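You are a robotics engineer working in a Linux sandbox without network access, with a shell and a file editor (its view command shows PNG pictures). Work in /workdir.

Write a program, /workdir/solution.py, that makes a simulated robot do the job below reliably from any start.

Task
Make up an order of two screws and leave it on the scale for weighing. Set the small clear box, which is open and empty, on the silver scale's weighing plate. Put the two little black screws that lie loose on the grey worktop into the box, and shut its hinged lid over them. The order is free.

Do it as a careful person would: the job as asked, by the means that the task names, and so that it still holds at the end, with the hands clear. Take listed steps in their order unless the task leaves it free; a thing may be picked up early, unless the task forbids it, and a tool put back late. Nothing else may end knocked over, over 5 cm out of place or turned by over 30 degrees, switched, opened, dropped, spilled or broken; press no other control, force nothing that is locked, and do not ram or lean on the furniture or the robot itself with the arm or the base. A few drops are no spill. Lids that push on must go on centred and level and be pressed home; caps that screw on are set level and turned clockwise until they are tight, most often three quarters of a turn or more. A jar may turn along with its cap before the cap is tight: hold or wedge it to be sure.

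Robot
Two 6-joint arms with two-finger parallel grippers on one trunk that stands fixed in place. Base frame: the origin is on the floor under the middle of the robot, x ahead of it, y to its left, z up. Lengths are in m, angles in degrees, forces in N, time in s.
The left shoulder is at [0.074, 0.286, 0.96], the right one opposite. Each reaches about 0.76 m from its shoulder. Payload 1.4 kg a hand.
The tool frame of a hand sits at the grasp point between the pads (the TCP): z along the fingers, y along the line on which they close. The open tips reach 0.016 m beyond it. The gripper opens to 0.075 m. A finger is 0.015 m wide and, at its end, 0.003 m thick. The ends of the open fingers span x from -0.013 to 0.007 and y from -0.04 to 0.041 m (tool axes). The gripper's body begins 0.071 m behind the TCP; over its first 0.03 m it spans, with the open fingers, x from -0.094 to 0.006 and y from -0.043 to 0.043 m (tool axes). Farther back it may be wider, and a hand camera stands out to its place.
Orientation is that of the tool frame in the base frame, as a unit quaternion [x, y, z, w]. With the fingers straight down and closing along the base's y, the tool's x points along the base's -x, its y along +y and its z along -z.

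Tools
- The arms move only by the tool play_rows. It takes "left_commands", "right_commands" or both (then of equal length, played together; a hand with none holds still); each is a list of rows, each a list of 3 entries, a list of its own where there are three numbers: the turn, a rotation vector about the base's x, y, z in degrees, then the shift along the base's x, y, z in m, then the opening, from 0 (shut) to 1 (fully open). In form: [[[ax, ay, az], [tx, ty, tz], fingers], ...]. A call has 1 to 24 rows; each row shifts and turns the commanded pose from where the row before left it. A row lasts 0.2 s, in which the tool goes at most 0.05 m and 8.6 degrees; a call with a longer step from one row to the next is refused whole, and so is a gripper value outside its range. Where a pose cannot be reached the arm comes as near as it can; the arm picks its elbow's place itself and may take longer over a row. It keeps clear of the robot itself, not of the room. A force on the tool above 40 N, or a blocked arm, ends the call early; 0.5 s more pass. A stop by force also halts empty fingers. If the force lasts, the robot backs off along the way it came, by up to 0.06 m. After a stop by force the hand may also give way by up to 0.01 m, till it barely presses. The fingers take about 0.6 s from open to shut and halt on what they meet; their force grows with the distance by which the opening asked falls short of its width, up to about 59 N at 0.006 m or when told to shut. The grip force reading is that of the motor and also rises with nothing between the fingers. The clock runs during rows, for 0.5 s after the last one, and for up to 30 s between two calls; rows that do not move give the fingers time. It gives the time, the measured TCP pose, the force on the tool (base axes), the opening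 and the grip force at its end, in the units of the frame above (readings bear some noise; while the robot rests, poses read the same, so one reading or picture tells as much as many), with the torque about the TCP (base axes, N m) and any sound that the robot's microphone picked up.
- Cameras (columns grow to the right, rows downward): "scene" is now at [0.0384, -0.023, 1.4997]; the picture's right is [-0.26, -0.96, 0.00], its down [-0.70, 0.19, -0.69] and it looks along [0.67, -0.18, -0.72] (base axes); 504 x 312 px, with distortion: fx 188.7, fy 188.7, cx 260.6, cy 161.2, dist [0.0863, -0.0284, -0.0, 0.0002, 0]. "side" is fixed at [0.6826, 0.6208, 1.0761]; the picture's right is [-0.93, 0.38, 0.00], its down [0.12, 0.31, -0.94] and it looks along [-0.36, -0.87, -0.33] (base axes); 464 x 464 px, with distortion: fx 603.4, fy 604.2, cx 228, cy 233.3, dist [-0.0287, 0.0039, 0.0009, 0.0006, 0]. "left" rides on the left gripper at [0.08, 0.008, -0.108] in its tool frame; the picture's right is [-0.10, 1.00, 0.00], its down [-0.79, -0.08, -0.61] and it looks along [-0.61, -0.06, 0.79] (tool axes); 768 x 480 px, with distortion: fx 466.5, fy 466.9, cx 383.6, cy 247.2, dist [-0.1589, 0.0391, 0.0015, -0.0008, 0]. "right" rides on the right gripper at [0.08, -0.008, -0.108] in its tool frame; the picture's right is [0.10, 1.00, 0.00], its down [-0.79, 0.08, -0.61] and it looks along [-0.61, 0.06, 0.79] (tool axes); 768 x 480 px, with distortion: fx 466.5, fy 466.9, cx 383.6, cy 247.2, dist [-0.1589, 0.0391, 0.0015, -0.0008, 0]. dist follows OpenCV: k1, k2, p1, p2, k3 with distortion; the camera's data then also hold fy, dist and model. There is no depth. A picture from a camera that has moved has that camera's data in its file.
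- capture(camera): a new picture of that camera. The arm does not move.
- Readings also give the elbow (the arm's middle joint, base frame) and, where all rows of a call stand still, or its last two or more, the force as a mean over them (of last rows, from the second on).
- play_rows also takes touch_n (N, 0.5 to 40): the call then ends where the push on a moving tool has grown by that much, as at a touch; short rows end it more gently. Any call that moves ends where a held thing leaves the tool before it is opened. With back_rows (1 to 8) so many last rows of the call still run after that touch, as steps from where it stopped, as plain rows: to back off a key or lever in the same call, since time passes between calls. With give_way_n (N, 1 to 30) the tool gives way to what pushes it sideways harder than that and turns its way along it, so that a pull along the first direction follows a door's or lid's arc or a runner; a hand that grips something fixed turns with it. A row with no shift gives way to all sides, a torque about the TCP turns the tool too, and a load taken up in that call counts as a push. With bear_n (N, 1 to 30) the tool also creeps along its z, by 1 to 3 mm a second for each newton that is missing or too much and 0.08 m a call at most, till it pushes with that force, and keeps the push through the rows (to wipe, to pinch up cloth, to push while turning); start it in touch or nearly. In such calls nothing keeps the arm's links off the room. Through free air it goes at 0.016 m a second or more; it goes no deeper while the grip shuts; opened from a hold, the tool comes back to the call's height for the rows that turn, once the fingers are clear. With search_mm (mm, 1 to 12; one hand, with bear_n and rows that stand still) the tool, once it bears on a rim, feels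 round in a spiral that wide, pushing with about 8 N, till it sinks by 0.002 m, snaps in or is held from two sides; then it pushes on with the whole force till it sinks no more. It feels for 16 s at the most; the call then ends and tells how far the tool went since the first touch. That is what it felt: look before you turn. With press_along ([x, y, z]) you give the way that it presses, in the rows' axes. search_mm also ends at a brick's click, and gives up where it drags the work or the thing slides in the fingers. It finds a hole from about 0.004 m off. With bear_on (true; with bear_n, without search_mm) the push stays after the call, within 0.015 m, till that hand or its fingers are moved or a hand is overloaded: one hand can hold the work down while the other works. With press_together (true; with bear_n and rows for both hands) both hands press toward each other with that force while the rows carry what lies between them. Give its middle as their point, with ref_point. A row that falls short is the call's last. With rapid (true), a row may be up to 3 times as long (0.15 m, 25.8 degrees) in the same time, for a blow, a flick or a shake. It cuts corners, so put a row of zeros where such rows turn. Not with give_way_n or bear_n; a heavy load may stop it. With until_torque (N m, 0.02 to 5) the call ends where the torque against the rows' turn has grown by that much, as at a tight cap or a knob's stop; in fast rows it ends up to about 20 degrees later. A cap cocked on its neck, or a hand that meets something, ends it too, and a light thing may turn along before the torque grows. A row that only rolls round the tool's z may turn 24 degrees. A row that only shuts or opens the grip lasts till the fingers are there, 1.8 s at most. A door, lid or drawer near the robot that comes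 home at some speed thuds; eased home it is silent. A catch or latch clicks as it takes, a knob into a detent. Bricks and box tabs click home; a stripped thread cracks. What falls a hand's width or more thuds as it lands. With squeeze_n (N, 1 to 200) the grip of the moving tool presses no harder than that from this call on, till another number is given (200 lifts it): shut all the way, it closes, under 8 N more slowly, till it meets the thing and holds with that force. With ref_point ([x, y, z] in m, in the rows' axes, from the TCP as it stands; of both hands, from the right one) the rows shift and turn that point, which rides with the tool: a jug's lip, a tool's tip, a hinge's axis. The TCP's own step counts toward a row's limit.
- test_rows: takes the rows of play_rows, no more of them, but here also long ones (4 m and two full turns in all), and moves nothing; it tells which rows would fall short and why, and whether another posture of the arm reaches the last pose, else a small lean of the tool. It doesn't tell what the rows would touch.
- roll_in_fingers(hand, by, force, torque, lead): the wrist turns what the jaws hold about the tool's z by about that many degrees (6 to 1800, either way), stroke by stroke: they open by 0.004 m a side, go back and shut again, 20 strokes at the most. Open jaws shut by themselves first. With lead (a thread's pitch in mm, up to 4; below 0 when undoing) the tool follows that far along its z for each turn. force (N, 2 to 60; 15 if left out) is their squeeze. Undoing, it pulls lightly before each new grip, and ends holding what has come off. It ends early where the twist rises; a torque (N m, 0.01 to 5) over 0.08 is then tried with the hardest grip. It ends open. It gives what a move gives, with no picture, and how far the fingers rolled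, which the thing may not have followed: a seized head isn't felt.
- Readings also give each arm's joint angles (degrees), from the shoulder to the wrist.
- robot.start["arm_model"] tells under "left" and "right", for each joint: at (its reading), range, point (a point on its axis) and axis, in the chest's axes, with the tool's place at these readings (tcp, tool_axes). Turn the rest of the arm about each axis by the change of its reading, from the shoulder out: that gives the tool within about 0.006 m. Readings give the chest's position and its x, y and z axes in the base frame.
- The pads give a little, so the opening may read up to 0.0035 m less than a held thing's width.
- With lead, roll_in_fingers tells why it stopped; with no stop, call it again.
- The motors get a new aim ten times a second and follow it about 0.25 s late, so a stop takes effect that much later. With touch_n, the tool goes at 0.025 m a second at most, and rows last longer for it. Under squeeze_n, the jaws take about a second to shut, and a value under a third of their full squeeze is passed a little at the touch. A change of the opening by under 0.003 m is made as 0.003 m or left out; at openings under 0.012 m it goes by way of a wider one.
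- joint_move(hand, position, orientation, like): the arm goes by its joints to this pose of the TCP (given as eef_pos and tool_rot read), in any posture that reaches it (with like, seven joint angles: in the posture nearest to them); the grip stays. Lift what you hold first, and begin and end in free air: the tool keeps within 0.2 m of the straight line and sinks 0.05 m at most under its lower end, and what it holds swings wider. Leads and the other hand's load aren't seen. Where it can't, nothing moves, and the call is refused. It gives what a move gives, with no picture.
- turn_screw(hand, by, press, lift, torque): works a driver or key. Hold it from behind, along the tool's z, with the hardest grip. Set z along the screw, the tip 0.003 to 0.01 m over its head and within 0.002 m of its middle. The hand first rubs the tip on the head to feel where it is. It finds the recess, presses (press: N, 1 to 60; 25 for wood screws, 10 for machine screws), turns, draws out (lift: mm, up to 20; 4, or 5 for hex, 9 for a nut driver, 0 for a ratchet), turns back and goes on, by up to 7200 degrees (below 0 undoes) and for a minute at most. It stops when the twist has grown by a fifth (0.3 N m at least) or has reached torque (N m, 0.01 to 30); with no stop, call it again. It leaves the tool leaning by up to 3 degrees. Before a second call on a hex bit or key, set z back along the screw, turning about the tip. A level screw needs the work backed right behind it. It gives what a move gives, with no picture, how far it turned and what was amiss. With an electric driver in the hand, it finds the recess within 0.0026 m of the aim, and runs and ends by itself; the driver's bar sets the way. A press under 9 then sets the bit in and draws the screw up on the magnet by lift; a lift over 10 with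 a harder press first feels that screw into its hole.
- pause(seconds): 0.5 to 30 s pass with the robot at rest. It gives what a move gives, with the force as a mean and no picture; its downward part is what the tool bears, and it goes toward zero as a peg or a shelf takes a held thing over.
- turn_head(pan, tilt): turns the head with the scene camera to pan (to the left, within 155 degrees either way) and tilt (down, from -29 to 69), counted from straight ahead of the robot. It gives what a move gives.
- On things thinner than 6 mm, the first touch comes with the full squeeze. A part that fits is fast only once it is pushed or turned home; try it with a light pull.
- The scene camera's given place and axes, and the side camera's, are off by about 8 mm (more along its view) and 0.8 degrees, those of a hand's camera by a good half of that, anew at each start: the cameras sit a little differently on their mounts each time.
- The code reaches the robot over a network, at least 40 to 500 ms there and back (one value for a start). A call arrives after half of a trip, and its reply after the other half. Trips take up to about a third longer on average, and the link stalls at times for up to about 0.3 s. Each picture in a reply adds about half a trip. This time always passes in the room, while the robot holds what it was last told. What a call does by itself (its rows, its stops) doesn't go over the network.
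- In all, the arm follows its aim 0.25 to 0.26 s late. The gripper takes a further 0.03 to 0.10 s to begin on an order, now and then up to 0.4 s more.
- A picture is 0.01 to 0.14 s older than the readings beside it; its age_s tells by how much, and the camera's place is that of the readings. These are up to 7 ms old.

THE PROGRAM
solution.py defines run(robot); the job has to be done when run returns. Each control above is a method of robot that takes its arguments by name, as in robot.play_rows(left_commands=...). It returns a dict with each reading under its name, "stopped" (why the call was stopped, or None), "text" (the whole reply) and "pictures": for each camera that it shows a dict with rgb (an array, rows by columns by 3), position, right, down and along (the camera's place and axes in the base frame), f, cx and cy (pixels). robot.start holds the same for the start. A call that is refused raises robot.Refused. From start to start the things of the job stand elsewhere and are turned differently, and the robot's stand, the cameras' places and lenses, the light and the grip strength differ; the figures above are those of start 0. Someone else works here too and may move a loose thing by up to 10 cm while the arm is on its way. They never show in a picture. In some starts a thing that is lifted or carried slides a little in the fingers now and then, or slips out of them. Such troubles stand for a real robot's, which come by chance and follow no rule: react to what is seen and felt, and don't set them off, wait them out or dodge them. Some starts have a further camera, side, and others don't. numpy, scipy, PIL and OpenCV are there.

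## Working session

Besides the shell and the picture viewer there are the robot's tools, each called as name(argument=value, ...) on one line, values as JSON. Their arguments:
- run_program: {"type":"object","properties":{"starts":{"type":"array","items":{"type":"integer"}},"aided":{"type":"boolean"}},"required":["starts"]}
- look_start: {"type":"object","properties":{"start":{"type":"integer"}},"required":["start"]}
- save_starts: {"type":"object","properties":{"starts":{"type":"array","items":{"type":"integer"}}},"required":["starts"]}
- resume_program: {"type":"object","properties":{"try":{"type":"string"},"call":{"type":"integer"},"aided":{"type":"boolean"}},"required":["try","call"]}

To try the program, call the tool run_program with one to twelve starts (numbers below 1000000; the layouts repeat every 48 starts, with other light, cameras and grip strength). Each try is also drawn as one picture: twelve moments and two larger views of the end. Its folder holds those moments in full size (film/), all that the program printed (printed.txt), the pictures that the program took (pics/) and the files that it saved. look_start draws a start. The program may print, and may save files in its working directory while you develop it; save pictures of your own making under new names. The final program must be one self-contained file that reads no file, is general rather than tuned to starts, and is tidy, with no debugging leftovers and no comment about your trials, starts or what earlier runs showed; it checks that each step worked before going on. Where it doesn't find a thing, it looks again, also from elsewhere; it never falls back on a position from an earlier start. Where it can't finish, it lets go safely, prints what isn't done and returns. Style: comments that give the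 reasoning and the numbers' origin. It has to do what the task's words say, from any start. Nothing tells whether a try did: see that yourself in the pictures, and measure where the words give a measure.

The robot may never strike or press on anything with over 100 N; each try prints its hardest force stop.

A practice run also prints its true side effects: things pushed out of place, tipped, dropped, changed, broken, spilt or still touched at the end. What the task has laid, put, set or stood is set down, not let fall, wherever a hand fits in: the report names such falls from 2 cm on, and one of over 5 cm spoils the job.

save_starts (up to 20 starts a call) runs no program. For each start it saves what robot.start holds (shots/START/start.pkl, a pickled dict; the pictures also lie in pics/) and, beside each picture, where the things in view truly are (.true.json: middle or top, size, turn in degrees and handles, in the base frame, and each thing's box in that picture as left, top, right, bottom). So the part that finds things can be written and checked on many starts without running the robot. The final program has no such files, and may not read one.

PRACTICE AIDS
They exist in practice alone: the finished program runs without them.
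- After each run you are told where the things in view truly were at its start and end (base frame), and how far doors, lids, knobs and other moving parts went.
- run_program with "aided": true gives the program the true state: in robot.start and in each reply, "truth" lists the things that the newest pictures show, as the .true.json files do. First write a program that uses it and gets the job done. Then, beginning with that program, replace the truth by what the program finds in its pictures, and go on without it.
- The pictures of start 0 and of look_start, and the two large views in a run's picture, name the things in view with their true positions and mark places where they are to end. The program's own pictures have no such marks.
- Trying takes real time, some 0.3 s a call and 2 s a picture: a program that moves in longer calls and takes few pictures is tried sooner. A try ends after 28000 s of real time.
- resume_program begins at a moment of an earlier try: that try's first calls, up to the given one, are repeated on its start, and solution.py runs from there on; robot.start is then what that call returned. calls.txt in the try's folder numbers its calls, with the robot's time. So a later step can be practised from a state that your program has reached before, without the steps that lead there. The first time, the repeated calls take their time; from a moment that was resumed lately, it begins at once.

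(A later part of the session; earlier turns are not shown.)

run_program(starts=[53,65,67,68,70,71,72,73,74,75])

```text
start 53: the program ran to its end; ended at 140 s after 84 calls; force stops 0; side effects: none; picture: runs/043_start53/film.png
truly, at the start (base frame, m): clear screw box middle [0.58, -0.126, 0.785], turned 130.0 degrees; kitchen scale pan top [0.528, 0.079, 0.798], turned -90.0 degrees; motor screw middle [0.46, -0.05, 0.783], turned -42.0 degrees; screw box top [0.58, -0.126, 0.784], turned 130.0 degrees; motor screw middle [0.534, 0.198, 0.783], turned -138.0 degrees; screw box lid middle [0.555, -0.147, 0.8], turned to 150.0 degrees (shut 0.0, open 150.0); kitchen scale tare button middle [0.424, 0.024, 0.799], slid to -0.0 (shut 0.0, open 0.002); kitchen scale middle [0.51, 0.079, 0.789], turned -90.0 degrees; top drawer middle [0.561, 0.01, 0.668], slid to 0.0 (shut 0.0, open 0.365)
truly, at the end (base frame, m): clear screw box middle [0.515, 0.06, 0.803], turned 149.0 degrees; kitchen scale pan top [0.528, 0.079, 0.798], turned -90.0 degrees; motor screw middle [0.502, 0.06, 0.804], turned -9.0 degrees; screw box top [0.515, 0.06, 0.802], turned 149.0 degrees; motor screw middle [0.526, 0.061, 0.805], turned -118.0 degrees; screw box lid middle [0.515, 0.06, 0.81], turned to -0.0 degrees (shut 0.0, open 150.0); kitchen scale tare button middle [0.424, 0.024, 0.799], slid to -0.0 (shut 0.0, open 0.002); bench brush middle [0.3, 0.59, 0.764], turned -80.0 degrees; kitchen scale middle [0.51, 0.079, 0.789], turned -90.0 degrees; cell tester middle [0.45, 0.57, 0.765], turned -99.0 degrees; steel parts dish middle [0.595, 0.45, 0.767], turned -90.0 degrees
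truly, parts that move: screw box lid turns from 0 (shut) to 150 (open) degrees: 150 at the start, 0 to 150 on the way, -0 at the end; kitchen scale tare button slides from 0 (shut) to 2 (open) mm: -0 at the start, -0 to -0 on the way, -0 at the end; top drawer slides from 0 (shut) to 365 (open) mm: 0 at the start, 0 to 0 on the way, 0 at the end; top right parts cabinet drawer slides from 0 (shut) to 125 (open) mm: 0 at the start, 0 to 0 on the way, 0 at the end; middle right parts cabinet drawer slides from 0 (shut) to 125 (open) mm: 0 at the start, 0 to 0 on the way, 0 at the end; bottom right parts cabinet drawer slides from 0 (shut) to 125 (open) mm: 0 at the start, 0 to 0 on the way, 0 at the end; middle third parts cabinet drawer slides from 0 (shut) to 125 (open) mm: 0 at the start, 0 to 0 on the way, 0 at the end; top third parts cabinet drawer slides from 0 (shut) to 125 (open) mm: 0 at the start, 0 to 0 on the way, 0 at the end

start 65: the program ran to its end; ended at 141 s after 86 calls; force stops 0; side effects: none; picture: runs/043_start65/film.png
truly, at the start (base frame, m): clear screw box middle [0.565, -0.138, 0.785], turned 168.0 degrees; kitchen scale pan top [0.586, 0.06, 0.798], turned -90.0 degrees; motor screw middle [0.39, -0.096, 0.783], turned -79.0 degrees; screw box top [0.565, -0.138, 0.784], turned 168.0 degrees; motor screw middle [0.478, 0.199, 0.783], turned 105.0 degrees; screw box lid middle [0.558, -0.17, 0.8], turned to 150.0 degrees (shut 0.0, open 150.0); kitchen scale tare button middle [0.482, 0.005, 0.799], slid to -0.0 (shut 0.0, open 0.002); kitchen scale middle [0.568, 0.06, 0.789], turned -90.0 degrees; top drawer middle [0.561, 0.06, 0.668], slid to 0.0 (shut 0.0, open 0.365)
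truly, at the end (base frame, m): clear screw box middle [0.582, 0.041, 0.803], turned 163.0 degrees; kitchen scale pan top [0.586, 0.06, 0.798], turned -90.0 degrees; motor screw middle [0.572, 0.048, 0.805], turned -55.0 degrees; screw box top [0.582, 0.041, 0.802], turned 163.0 degrees; motor screw middle [0.596, 0.041, 0.805], turned 67.0 degrees; screw box lid middle [0.582, 0.041, 0.81], turned to -0.0 degrees (shut 0.0, open 150.0); kitchen scale tare button middle [0.482, 0.005, 0.799], slid to -0.0 (shut 0.0, open 0.002); bench brush middle [0.3, 0.64, 0.764], turned -80.0 degrees; kitchen scale middle [0.568, 0.06, 0.789], turned -90.0 degrees; cell tester middle [0.45, 0.62, 0.765], turned -99.0 degrees; steel parts dish middle [0.595, 0.5, 0.767], turned -90.0 degrees; aa battery middle [0.544, 0.6, 0.757], turned -70.0 degrees
truly, parts that move: screw box lid turns from 0 (shut) to 150 (open) degrees: 150 at the start, 0 to 150 on the way, -0 at the end; kitchen scale tare button slides from 0 (shut) to 2 (open) mm: -0 at the start, -0 to -0 on the way, -0 at the end; top drawer slides from 0 (shut) to 365 (open) mm: 0 at the start, 0 to 0 on the way, 0 at the end; top right parts cabinet drawer slides from 0 (shut) to 125 (open) mm: 0 at the start, 0 to 0 on the way, 0 at the end; middle right parts cabinet drawer slides from 0 (shut) to 125 (open) mm: 0 at the start, 0 to 0 on the way, 0 at the end; bottom right parts cabinet drawer slides from 0 (shut) to 125 (open) mm: 0 at the start, 0 to 0 on the way, 0 at the end; middle third parts cabinet drawer slides from 0 (shut) to 125 (open) mm: 0 at the start, 0 to 0 on the way, 0 at the end; top third parts cabinet drawer slides from 0 (shut) to 125 (open) mm: 0 at the start, 0 to 0 on the way, 0 at the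 end
#17 the box isn't where it was

start 67: the program ran to its end; ended at 186 s after 116 calls; force stops 0; side effects: none; picture: runs/043_start67/film.png
truly, at the start (base frame, m): clear screw box middle [0.555, -0.217, 0.785], turned 75.0 degrees; kitchen scale pan top [0.616, -0.04, 0.798], turned -90.0 degrees; motor screw middle [0.469, -0.219, 0.783], turned -10.0 degrees; screw box top [0.555, -0.217, 0.784], turned 75.0 degrees; motor screw middle [0.588, 0.154, 0.783], turned 45.0 degrees; screw box lid middle [0.524, -0.209, 0.8], turned to 150.0 degrees (shut 0.0, open 150.0); kitchen scale tare button middle [0.512, -0.095, 0.799], slid to -0.0 (shut 0.0, open 0.002); kitchen scale middle [0.598, -0.04, 0.789], turned -90.0 degrees
truly, at the end (base frame, m): clear screw box middle [0.615, -0.036, 0.803], turned 18.0 degrees; kitchen scale pan top [0.616, -0.04, 0.798], turned -90.0 degrees; motor screw middle [0.633, -0.032, 0.805], turned -72.0 degrees; screw box top [0.615, -0.036, 0.802], turned 18.0 degrees; motor screw middle [0.598, -0.041, 0.804], turned -104.0 degrees; screw box lid middle [0.615, -0.036, 0.81], turned to 0.0 degrees (shut 0.0, open 150.0); bench brush middle [0.35, 0.54, 0.764], turned -80.0 degrees; sprung minus contact middle [0.468, 0.499, 0.776], slid to -0.0 (shut 0.0, open 0.005); kitchen scale tare button middle [0.512, -0.095, 0.799], slid to -0.0 (shut 0.0, open 0.002); test button middle [0.513, 0.493, 0.771], slid to -0.0 (shut 0.0, open 0.003); cell tester middle [0.5, 0.52, 0.765], turned -99.0 degrees; battery tin middle [0.15, 0.62, 0.775], turned -90.0 degrees; aa battery middle [0.594, 0.5, 0.757], turned -70.0 degrees; steel parts dish middle [0.645, 0.4, 0.767], turned -90.0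 degrees; kitchen scale middle [0.598, -0.04, 0.789], turned -90.0 degrees; battery pack middle [0.495, 0.62, 0.764], turned 13.0 degrees
truly, parts that move: screw box lid turns from 0 (shut) to 150 (open) degrees: 150 at the start, 0 to 150 on the way, 0 at the end; kitchen scale tare button slides from 0 (shut) to 2 (open) mm: -0 at the start, -0 to -0 on the way, -0 at the end; sprung minus contact slides from 0 (shut) to 5 (open) mm: -0 at the start, -0 to -0 on the way, -0 at the end; test button slides from 0 (shut) to 3 (open) mm: -0 at the start, -0 to -0 on the way, -0 at the end; top drawer slides from 0 (shut) to 365 (open) mm: 0 at the start, 0 to 0 on the way, 0 at the end; middle right parts cabinet drawer slides from 0 (shut) to 125 (open) mm: 0 at the start, 0 to 0 on the way, 0 at the end; top right parts cabinet drawer slides from 0 (shut) to 125 (open) mm: 0 at the start, 0 to 0 on the way, 0 at the end; middle third parts cabinet drawer slides from 0 (shut) to 125 (open) mm: 0 at the start, 0 to 0 on the way, 0 at the end
#56 the screw isn't where it was
#73 the screw isn't gripped as meant

start 68: the program ran to its end; ended at 153 s after 107 calls; force stops 0; side effects: none; picture: runs/043_start68/film.png
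truly, at the start (base frame, m): clear screw box middle [0.509, -0.178, 0.785], turned -168.0 degrees; kitchen scale pan top [0.578, 0.034, 0.798], turned -90.0 degrees; motor screw middle [0.515, -0.24, 0.783], turned 40.0 degrees; screw box top [0.509, -0.178, 0.784], turned -168.0 degrees; motor screw middle [0.588, 0.166, 0.783], turned -64.0 degrees; screw box lid middle [0.516, -0.21, 0.8], turned to 150.0 degrees (shut 0.0, open 150.0); kitchen scale tare button middle [0.474, -0.021, 0.799], slid to -0.0 (shut 0.0, open 0.002); kitchen scale middle [0.56, 0.034, 0.789], turned -90.0 degrees
truly, at the end (base frame, m): clear screw box middle [0.58, 0.025, 0.803], turned -135.0 degrees; kitchen scale pan top [0.578, 0.034, 0.798], turned -90.0 degrees; motor screw middle [0.566, 0.021, 0.805], turned 128.0 degrees; screw box top [0.58, 0.025, 0.802], turned -135.0 degrees; motor screw middle [0.591, 0.034, 0.804], turned 80.0 degrees; screw box lid middle [0.58, 0.026, 0.81], turned to -0.0 degrees (shut 0.0, open 150.0); bench brush middle [0.35, 0.54, 0.764], turned -80.0 degrees; test button middle [0.513, 0.493, 0.771], slid to -0.0 (shut 0.0, open 0.003); kitchen scale tare button middle [0.474, -0.021, 0.799], slid to -0.0 (shut 0.0, open 0.002); cell tester middle [0.5, 0.52, 0.765], turned -99.0 degrees; kitchen scale middle [0.56, 0.034, 0.789], turned -90.0 degrees; aa battery middle [0.594, 0.5, 0.757], turned -70.0 degrees; steel parts dish middle [0.645, 0.4, 0.767], turned -90.0 degrees; battery pack middle [0.495, 0.62, 0.764], turned 13.0 degrees
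truly, parts that move: screw box lid turns from 0 (shut) to 150 (open) degrees: 150 at the start, -0 to 150 on the way, -0 at the end; kitchen scale tare button slides from 0 (shut) to 2 (open) mm: -0 at the start, -0 to -0 on the way, -0 at the end; test button slides from 0 (shut) to 3 (open) mm: -0 at the start, -0 to -0 on the way, -0 at the end; top drawer slides from 0 (shut) to 365 (open) mm: 0 at the start, 0 to 0 on the way, 0 at the end; middle right parts cabinet drawer slides from 0 (shut) to 125 (open) mm: 0 at the start, 0 to 0 on the way, 0 at the end; top right parts cabinet drawer slides from 0 (shut) to 125 (open) mm: 0 at the start, 0 to 0 on the way, 0 at the end; bottom right parts cabinet drawer slides from 0 (shut) to 125 (open) mm: 0 at the start, 0 to 0 on the way, 0 at the end; middle third parts cabinet drawer slides from 0 (shut) to 125 (open) mm: 0 at the start, 0 to 0 on the way, 0 at the end
#52 the screw isn't where it was
#85 stopped in row 5 (right hand): the held thing left the tool; the comma

start 70: the program ran to its end; ended at 158 s after 90 calls; force stops 0; side effects: none; picture: runs/043_start70/film.png
truly, at the start (base frame, m): clear screw box middle [0.462, -0.041, 0.785], turned -94.0 degrees; kitchen scale pan top [0.478, 0.091, 0.798], turned -90.0 degrees; motor screw middle [0.381, -0.017, 0.783], turned -122.0 degrees; screw box top [0.462, -0.041, 0.784], turned -94.0 degrees; motor screw middle [0.412, 0.22, 0.783], turned -29.0 degrees; screw box lid middle [0.494, -0.043, 0.8], turned to 150.0 degrees (shut 0.0, open 150.0); kitchen scale tare button middle [0.374, 0.036, 0.799], slid to -0.0 (shut 0.0, open 0.002); kitchen scale middle [0.46, 0.091, 0.789], turned -90.0 degrees; top drawer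 middle [0.511, 0.01, 0.668], slid to 0.0 (shut 0.0, open 0.365); top right parts cabinet drawer middle [0.715, -0.136, 1.015], slid to 0.0 (shut 0.0, open 0.125); middle right parts cabinet drawer middle [0.715, -0.136, 0.917], slid to 0.0 (shut 0.0, open 0.125); top third parts cabinet drawer middle [0.715, -0.039, 1.015], slid to 0.0 (shut 0.0, open 0.125); top left parts cabinet drawer middle [0.715, 0.155, 1.015], slid to 0.0 (shut 0.0, open 0.125); middle third parts cabinet drawer middle [0.715, -0.039, 0.917], slid to 0.0 (shut 0.0, open 0.125); middle left parts cabinet drawer middle [0.715, 0.155, 0.917], slid to 0.0 (shut 0.0, open 0.125); top second parts cabinet drawer middle [0.715, 0.058, 1.015], slid to 0.0 (shut 0.0, open 0.125)
truly, at the end (base frame, m): clear screw box middle [0.486, 0.109, 0.803], turned -29.0 degrees; kitchen scale pan top [0.478, 0.091, 0.798], turned -90.0 degrees; motor screw middle [0.476, 0.111, 0.805], turned -49.0 degrees; screw box top [0.486, 0.109, 0.802], turned -29.0 degrees; motor screw middle [0.493, 0.096, 0.805], turned -117.0 degrees; screw box lid middle [0.486, 0.109, 0.81], turned to -0.0 degrees (shut 0.0, open 150.0); kitchen scale middle [0.46, 0.091, 0.789], turned -90.0 degrees; kitchen scale tare button middle [0.374, 0.036, 0.799], slid to -0.0 (shut 0.0, open 0.002); test button middle [0.413, 0.543, 0.771], slid to -0.0 (shut 0.0, open 0.003); steel parts dish middle [0.545, 0.45, 0.767], turned -90.0 degrees; cell tester middle [0.4, 0.57, 0.765], turned -99.0 degrees; bench brush middle [0.25, 0.59, 0.764], turned -80.0 degrees; aa battery middle [0.494, 0.55, 0.757], turned -70.0 degrees; aa battery middle [0.523, 0.588, 0.757], turned 8.0 degrees; aa battery middle [0.5, 0.616, 0.757], turned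 -18.0 degrees; battery pack middle [0.395, 0.67, 0.764], turned 13.0 degrees
truly, parts that move: screw box lid turns from 0 (shut) to 150 (open) degrees: 150 at the start, -0 to 150 on the way, -0 at the end; kitchen scale tare button slides from 0 (shut) to 2 (open) mm: -0 at the start, -0 to -0 on the way, -0 at the end; top drawer slides from 0 (shut) to 365 (open) mm: 0 at the start, 0 to 0 on the way, 0 at the end; top right parts cabinet drawer slides from 0 (shut) to 125 (open) mm: 0 at the start, 0 to 0 on the way, 0 at the end; middle right parts cabinet drawer slides from 0 (shut) to 125 (open) mm: 0 at the start, 0 to 0 on the way, 0 at the end; top third parts cabinet drawer slides from 0 (shut) to 125 (open) mm: 0 at the start, 0 to 0 on the way, 0 at the end; top left parts cabinet drawer slides from 0 (shut) to 125 (open) mm: 0 at the start, 0 to 0 on the way, 0 at the end; middle third parts cabinet drawer slides from 0 (shut) to 125 (open) mm: 0 at the start, 0 to 0 on the way, 0 at the end
#17 the box isn't where it was

start 71: the program ran to its end; ended at 211 s after 108 calls; force stops 0; side effects: none; picture: runs/043_start71/film.png
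truly, at the start (base frame, m): clear screw box middle [0.541, -0.142, 0.785], turned 160.0 degrees; kitchen scale pan top [0.528, 0.073, 0.798], turned -90.0 degrees; motor screw middle [0.413, -0.134, 0.783], turned -145.0 degrees; screw box top [0.541, -0.142, 0.784], turned 160.0 degrees; motor screw middle [0.381, 0.172, 0.783], turned 69.0 degrees; screw box lid middle [0.53, -0.173, 0.8], turned to 150.0 degrees (shut 0.0, open 150.0); kitchen scale tare button middle [0.424, 0.018, 0.799], slid to -0.0 (shut 0.0, open 0.002); kitchen scale middle [0.51, 0.073, 0.789], turned -90.0 degrees; top drawer middle [0.561, 0.01, 0.668], slid to 0.0 (shut 0.0, open 0.365)
truly, at the end (base frame, m): clear screw box middle [0.525, 0.062, 0.803], turned 152.0 degrees; kitchen scale pan top [0.528, 0.073, 0.798], turned -90.0 degrees; motor screw middle [0.537, 0.063, 0.805], turned -116.0 degrees; screw box top [0.525, 0.062, 0.802], turned 152.0 degrees; motor screw middle [0.516, 0.073, 0.805], turned 71.0 degrees; screw box lid middle [0.526, 0.063, 0.81], turned to 0.0 degrees (shut 0.0, open 150.0); kitchen scale tare button middle [0.424, 0.018, 0.799], slid to -0.0 (shut 0.0, open 0.002); bench brush middle [0.3, 0.59, 0.764], turned -80.0 degrees; kitchen scale middle [0.51, 0.073, 0.789], turned -90.0 degrees; cell tester middle [0.45, 0.57, 0.765], turned -99.0 degrees; steel parts dish middle [0.595, 0.45, 0.767], turned -90.0 degrees
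truly, parts that move: screw box lid turns from 0 (shut) to 150 (open) degrees: 150 at the start, 0 to 150 on the way, 0 at the end; kitchen scale tare button slides from 0 (shut) to 2 (open) mm: -0 at the start, -0 to -0 on the way, -0 at the end; top drawer slides from 0 (shut) to 365 (open) mm: 0 at the start, 0 to 0 on the way, 0 at the end; top right parts cabinet drawer slides from 0 (shut) to 125 (open) mm: 0 at the start, 0 to 0 on the way, 0 at the end; middle right parts cabinet drawer slides from 0 (shut) to 125 (open) mm: 0 at the start, 0 to 0 on the way, 0 at the end; bottom right parts cabinet drawer slides from 0 (shut) to 125 (open) mm: 0 at the start, 0 to 0 on the way, 0 at the end; middle third parts cabinet drawer slides from 0 (shut) to 125 (open) mm: 0 at the start, 0 to 0 on the way, 0 at the end; top third parts cabinet drawer slides from 0 (shut) to 125 (open) mm: 0 at the start, 0 to 0 on the way, 0 at the end
#37 stopped in row 12 (right hand): the held thing left the tool; the comm
#59 the screw isn't where it was

start 72: the program ran to its end; ended at 136 s after 84 calls; force stops 0; side effects: none; picture: runs/043_start72/film.png
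truly, at the start (base frame, m): clear screw box middle [0.534, -0.112, 0.785], turned -47.0 degrees; kitchen scale pan top [0.556, 0.06, 0.798], turned -90.0 degrees; motor screw middle [0.376, -0.18, 0.783], turned 34.0 degrees; screw box top [0.534, -0.112, 0.784], turned -47.0 degrees; motor screw middle [0.475, 0.3, 0.783], turned 36.0 degrees; screw box lid middle [0.558, -0.09, 0.8], turned to 150.0 degrees (shut 0.0, open 150.0); kitchen scale tare button middle [0.452, 0.005, 0.799], slid to -0.0 (shut 0.0, open 0.002); kitchen scale middle [0.538, 0.06, 0.789], turned -90.0 degrees; top drawer middle [0.561, 0.06, 0.668], slid to 0.0 (shut 0.0, open 0.365)
truly, at the end (base frame, m): clear screw box middle [0.56, 0.065, 0.803], turned -46.0 degrees; kitchen scale pan top [0.556, 0.06, 0.798], turned -90.0 degrees; motor screw middle [0.571, 0.064, 0.804], turned 163.0 degrees; screw box top [0.56, 0.065, 0.802], turned -46.0 degrees; motor screw middle [0.547, 0.072, 0.805], turned 67.0 degrees; screw box lid middle [0.559, 0.064, 0.81], turned to 0.0 degrees (shut 0.0, open 150.0); kitchen scale tare button middle [0.452, 0.005, 0.799], slid to -0.0 (shut 0.0, open 0.002); bench brush middle [0.3, 0.64, 0.764], turned -80.0 degrees; kitchen scale middle [0.538, 0.06, 0.789], turned -90.0 degrees; cell tester middle [0.45, 0.62, 0.765], turned -99.0 degrees; steel parts dish middle [0.595, 0.5, 0.767], turned -90.0 degrees
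truly, parts that move: screw box lid turns from 0 (shut) to 150 (open) degrees: 150 at the start, 0 to 150 on the way, 0 at the end; kitchen scale tare button slides from 0 (shut) to 2 (open) mm: -0 at the start, -0 to -0 on the way, -0 at the end; top drawer slides from 0 (shut) to 365 (open) mm: 0 at the start, 0 to 0 on the way, 0 at the end; top right parts cabinet drawer slides from 0 (shut) to 125 (open) mm: 0 at the start, 0 to 0 on the way, 0 at the end; middle right parts cabinet drawer slides from 0 (shut) to 125 (open) mm: 0 at the start, 0 to 0 on the way, 0 at the end; bottom right parts cabinet drawer slides from 0 (shut) to 125 (open) mm: 0 at the start, 0 to 0 on the way, 0 at the end; middle third parts cabinet drawer slides from 0 (shut) to 125 (open) mm: 0 at the start, 0 to 0 on the way, 0 at the end; top third parts cabinet drawer slides from 0 (shut) to 125 (open) mm: 0 at the start, 0 to 0 on the way, 0 at the end

start 73: the program ran to its end; ended at 141 s after 85 calls; force stops 0; side effects: none; picture: runs/043_start73/film.png
truly, at the start (base frame, m): clear screw box middle [0.539, -0.228, 0.785], turned 168.0 degrees; kitchen scale pan top [0.478, -0.079, 0.798], turned -90.0 degrees; motor screw middle [0.354, -0.259, 0.783], turned -172.0 degrees; screw box top [0.539, -0.228, 0.784], turned 168.0 degrees; motor screw middle [0.496, 0.122, 0.783], turned -59.0 degrees; screw box lid middle [0.532, -0.26, 0.8], turned to 150.0 degrees (shut 0.0, open 150.0); kitchen scale tare button middle [0.374, -0.134, 0.799], slid to -0.0 (shut 0.0, open 0.002); kitchen scale middle [0.46, -0.079, 0.789], turned -90.0 degrees; top drawer middle [0.511, -0.04, 0.668], slid to 0.0 (shut 0.0, open 0.365); top right parts cabinet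 drawer middle [0.715, -0.186, 1.015], slid to 0.0 (shut 0.0, open 0.125); middle right parts cabinet drawer middle [0.715, -0.186, 0.917], slid to 0.0 (shut 0.0, open 0.125); motor screw middle [0.688, 0.105, 0.892], turned -70.0 degrees; top third parts cabinet drawer middle [0.715, -0.089, 1.015], slid to 0.0 (shut 0.0, open 0.125); top second parts cabinet drawer middle [0.715, 0.008, 1.015], slid to 0.0 (shut 0.0, open 0.125); middle third parts cabinet drawer middle [0.715, -0.089, 0.917], slid to 0.0 (shut 0.0, open 0.125); bottom right parts cabinet drawer middle [0.715, -0.186, 0.82], slid to 0.0 (shut 0.0, open 0.125)
truly, at the end (base frame, m): clear screw box middle [0.486, -0.093, 0.803], turned -163.0 degrees; kitchen scale pan top [0.478, -0.079, 0.798], turned -90.0 degrees; motor screw middle [0.472, -0.091, 0.805], turned 125.0 degrees; screw box top [0.486, -0.093, 0.802], turned -163.0 degrees; motor screw middle [0.494, -0.09, 0.804], turned -121.0 degrees; screw box lid middle [0.486, -0.093, 0.81], turned to -0.0 degrees (shut 0.0, open 150.0); kitchen scale tare button middle [0.374, -0.134, 0.799], slid to -0.0 (shut 0.0, open 0.002); bench brush middle [0.25, 0.54, 0.764], turned -80.0 degrees; cell tester middle [0.4, 0.52, 0.765], turned -99.0 degrees; kitchen scale middle [0.46, -0.079, 0.789], turned -90.0 degrees; steel parts dish middle [0.545, 0.4, 0.767], turned -90.0 degrees; battery pack middle [0.395, 0.62, 0.764], turned 13.0 degrees; top right parts cabinet drawer middle [0.715, -0.186, 1.015], slid to 0.0 (shut 0.0, open 0.125); middle right parts cabinet drawer middle [0.715, -0.186, 0.917], slid to 0.0 (shut 0.0, open 0.125); battery tin middle [0.05, 0.62, 0.775], turned -90.0 degrees
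truly, parts that move: screw box lid turns from 0 (shut) to 150 (open) degrees: 150 at the start, 0 to 150 on the way, -0 at the end; kitchen scale tare button slides from 0 (shut) to 2 (open) mm: -0 at the start, -0 to -0 on the way, -0 at the end; top drawer slides from 0 (shut) to 365 (open) mm: 0 at the start, 0 to 0 on the way, 0 at the end; top right parts cabinet drawer slides from 0 (shut) to 125 (open) mm: 0 at the start, 0 to 0 on the way, 0 at the end; middle right parts cabinet drawer slides from 0 (shut) to 125 (open) mm: 0 at the start, 0 to 0 on the way, 0 at the end; top third parts cabinet drawer slides from 0 (shut) to 125 (open) mm: 0 at the start, 0 to 0 on the way, 0 at the end; top second parts cabinet drawer slides from 0 (shut) to 125 (open) mm: 0 at the start, 0 to 0 on the way, 0 at the end; middle third parts cabinet drawer slides from 0 (shut) to 125 (open) mm: 0 at the start, 0 to 0 on the way, 0 at the end

start 74: the program ran to its end; ended at 270 s after 129 calls; force stops 0; side effects: dish screw on the floor; picture: runs/043_start74/film.png
truly, at the start (base frame, m): clear screw box middle [0.571, -0.195, 0.785], turned -73.0 degrees; kitchen scale pan top [0.578, -0.033, 0.798], turned -90.0 degrees; motor screw middle [0.426, -0.189, 0.783], turned -55.0 degrees; screw box top [0.571, -0.195, 0.784], turned -73.0 degrees; motor screw middle [0.526, 0.195, 0.783], turned 41.0 degrees; screw box lid middle [0.602, -0.186, 0.8], turned to 150.0 degrees (shut 0.0, open 150.0); kitchen scale tare button middle [0.474, -0.088, 0.799], slid to -0.0 (shut 0.0, open 0.002); kitchen scale middle [0.56, -0.033, 0.789], turned -90.0 degrees
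truly, at the end (base frame, m): clear screw box middle [0.559, -0.032, 0.803], turned -44.0 degrees; kitchen scale pan top [0.578, -0.033, 0.798], turned -90.0 degrees; motor screw middle [0.252, 0.035, 0.002], turned -162.0 degrees; screw box top [0.559, -0.032, 0.802], turned -44.0 degrees; motor screw middle [0.568, -0.038, 0.805], turned 57.0 degrees; screw box lid middle [0.581, -0.009, 0.818], turned to 150.0 degrees (shut 0.0, open 150.0); kitchen scale tare button middle [0.474, -0.088, 0.799], slid to -0.0 (shut 0.0, open 0.002); test button middle [0.513, 0.543, 0.771], slid to -0.0 (shut 0.0, open 0.003); cell tester middle [0.5, 0.57, 0.765], turned -99.0 degrees; kitchen scale middle [0.56, -0.033, 0.789], turned -90.0 degrees; steel parts dish middle [0.645, 0.45, 0.767], turned -90.0 degrees
truly, parts that move: screw box lid turns from 0 (shut) to 150 (open) degrees: 150 at the start, 150 to 150 on the way, 150 at the end; kitchen scale tare button slides from 0 (shut) to 2 (open) mm: -0 at the start, -0 to -0 on the way, -0 at the end; test button slides from 0 (shut) to 3 (open) mm: -0 at the start, -0 to -0 on the way, -0 at the end; top drawer slides from 0 (shut) to 365 (open) mm: 0 at the start, 0 to 0 on the way, 0 at the end; middle right parts cabinet drawer slides from 0 (shut) to 125 (open) mm: 0 at the start, 0 to 0 on the way, 0 at the end; top right parts cabinet drawer slides from 0 (shut) to 125 (open) mm: 0 at the start, 0 to 0 on the way, 0 at the end; bottom right parts cabinet drawer slides from 0 (shut) to 125 (open) mm: 0 at the start, 0 to 0 on the way, 0 at the end; middle third parts cabinet drawer slides from 0 (shut) to 125 (open) mm: 0 at the start, 0 to 0 on the way, 0 at the end
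#17 the box isn't where it was
#50 stopped in row 3 (right hand): the held thing left the tool; the comma
Stopped, as a screw wasn't found. Not done: put both screws in; shut the lid.

start 75: the program ran to its end; ended at 144 s after 97 calls; force stops 0; side effects: none; picture: runs/043_start75/film.png
truly, at the start (base frame, m): clear screw box middle [0.591, -0.205, 0.785], turned -132.0 degrees; kitchen scale pan top [0.581, 0.01, 0.798], turned -90.0 degrees; motor screw middle [0.536, -0.193, 0.783], turned 50.0 degrees; screw box top [0.591, -0.205, 0.784], turned -132.0 degrees; motor screw middle [0.393, 0.173, 0.783], turned -56.0 degrees; screw box lid middle [0.615, -0.227, 0.8], turned to 150.0 degrees (shut 0.0, open 150.0); kitchen scale tare button middle [0.477, -0.045, 0.799], slid to -0.0 (shut 0.0, open 0.002); kitchen scale middle [0.563, 0.01, 0.789], turned -90.0 degrees; top drawer middle [0.561, 0.01, 0.668], slid to 0.0 (shut 0.0, open 0.365); top right parts cabinet drawer middle [0.765, -0.136, 1.015], slid to 0.0 (shut 0.0, open 0.125); middle right parts cabinet drawer middle [0.765, -0.136, 0.917], slid to 0.0 (shut 0.0, open 0.125)
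truly, at the end (base frame, m): clear screw box middle [0.575, -0.002, 0.803], turned -144.0 degrees; kitchen scale pan top [0.581, 0.01, 0.798], turned -90.0 degrees; motor screw middle [0.58, 0.008, 0.805], turned 121.0 degrees; screw box top [0.575, -0.002, 0.802], turned -144.0 degrees; motor screw middle [0.562, -0.007, 0.805], turned -130.0 degrees; screw box lid middle [0.575, -0.001, 0.81], turned to -0.0 degrees (shut 0.0, open 150.0); sprung minus contact middle [0.418, 0.549, 0.776], slid to -0.0 (shut 0.0, open 0.005); kitchen scale tare button middle [0.477, -0.045, 0.799], slid to -0.0 (shut 0.0, open 0.002); bench brush middle [0.3, 0.59, 0.764], turned -80.0 degrees; cell tester middle [0.45, 0.57, 0.765], turned -99.0 degrees; steel parts dish middle [0.595, 0.45, 0.767], turned -90.0 degrees; kitchen scale middle [0.563, 0.01, 0.789], turned -90.0 degrees; battery pack middle [0.445, 0.67, 0.764], turned 13.0 degrees
truly, parts that move: screw box lid turns from 0 (shut) to 150 (open) degrees: 150 at the start, 0 to 150 on the way, -0 at the end; kitchen scale tare button slides from 0 (shut) to 2 (open) mm: -0 at the start, -0 to -0 on the way, -0 at the end; top drawer slides from 0 (shut) to 365 (open) mm: 0 at the start, 0 to 0 on the way, 0 at the end; top right parts cabinet drawer slides from 0 (shut) to 125 (open) mm: 0 at the start, 0 to 0 on the way, 0 at the end; middle right parts cabinet drawer slides from 0 (shut) to 125 (open) mm: 0 at the start, 0 to 0 on the way, 0 at the end; bottom right parts cabinet drawer slides from 0 (shut) to 125 (open) mm: 0 at the start, 0 to 0 on the way, 0 at the end; middle third parts cabinet drawer slides from 0 (shut) to 125 (open) mm: 0 at the start, 0 to 0 on the way, 0 at the end; top third parts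 cabinet drawer slides from 0 (shut) to 125 (open) mm: 0 at the start, 0 to 0 on the way, 0 at the end
#40 the screw isn't gripped as meant
```

```bash
cd /workdir && ls && wc -l src/* && cat build.py && ls runs | tail -20
```

```text
build.py
dev.py
exp
lagv.py
mkviews.py
mont.py
n.sh
nn.sh
old
pics
pv.py
runs
shots
solution.py
src
src_v1
start0
summ.py
t1.py
t10.py
t11.py
t12.py
t13.py
t14.py
t15.py
t16.py
t17.py
t18.py
t19.py
t2.py
t20.py
t21.py
t22.py
t23.py
t24.py
t25.py
t26.py
t27.py
t3.py
t4.py
t5.py
t6.py
t7.py
t8.py
t9.py
v
  161 src/a_base.py
  251 src/b_map.py
  312 src/c_find.py
  230 src/d_arm.py
  164 src/e_plan.py
  425 src/f_job.py
   59 src/z_tap.py
 1602 total
import sys,glob
# build.py [final] | [exp file] [resume_try call]
a=sys.argv[1:]
parts=[open(f).read() for f in sorted(glob.glob('/workdir/src/[a-y]_*.py'))]
if a and a[0]=='final':
    open('/workdir/solution.py','w').write(''.join(parts)); sys.exit()
exp=open(a.pop(0)).read() if a and a[0].endswith('.py') else 'main = run\n'
res=(a[0],int(a[1])) if a else None
open('/workdir/solution.py','w').write(''.join(parts)+'\n\n'+exp+f'\nRESUME={res!r}\n'+open('/workdir/src/z_tap.py').read())
042_start49
042_start52
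042_start53
042_start54
042_start58
042_start59
042_start61
042_start62
042_start63
042_start64
043_start53
043_start65
043_start67
043_start68
043_start70
043_start71
043_start72
043_start73
043_start74
043_start75
```

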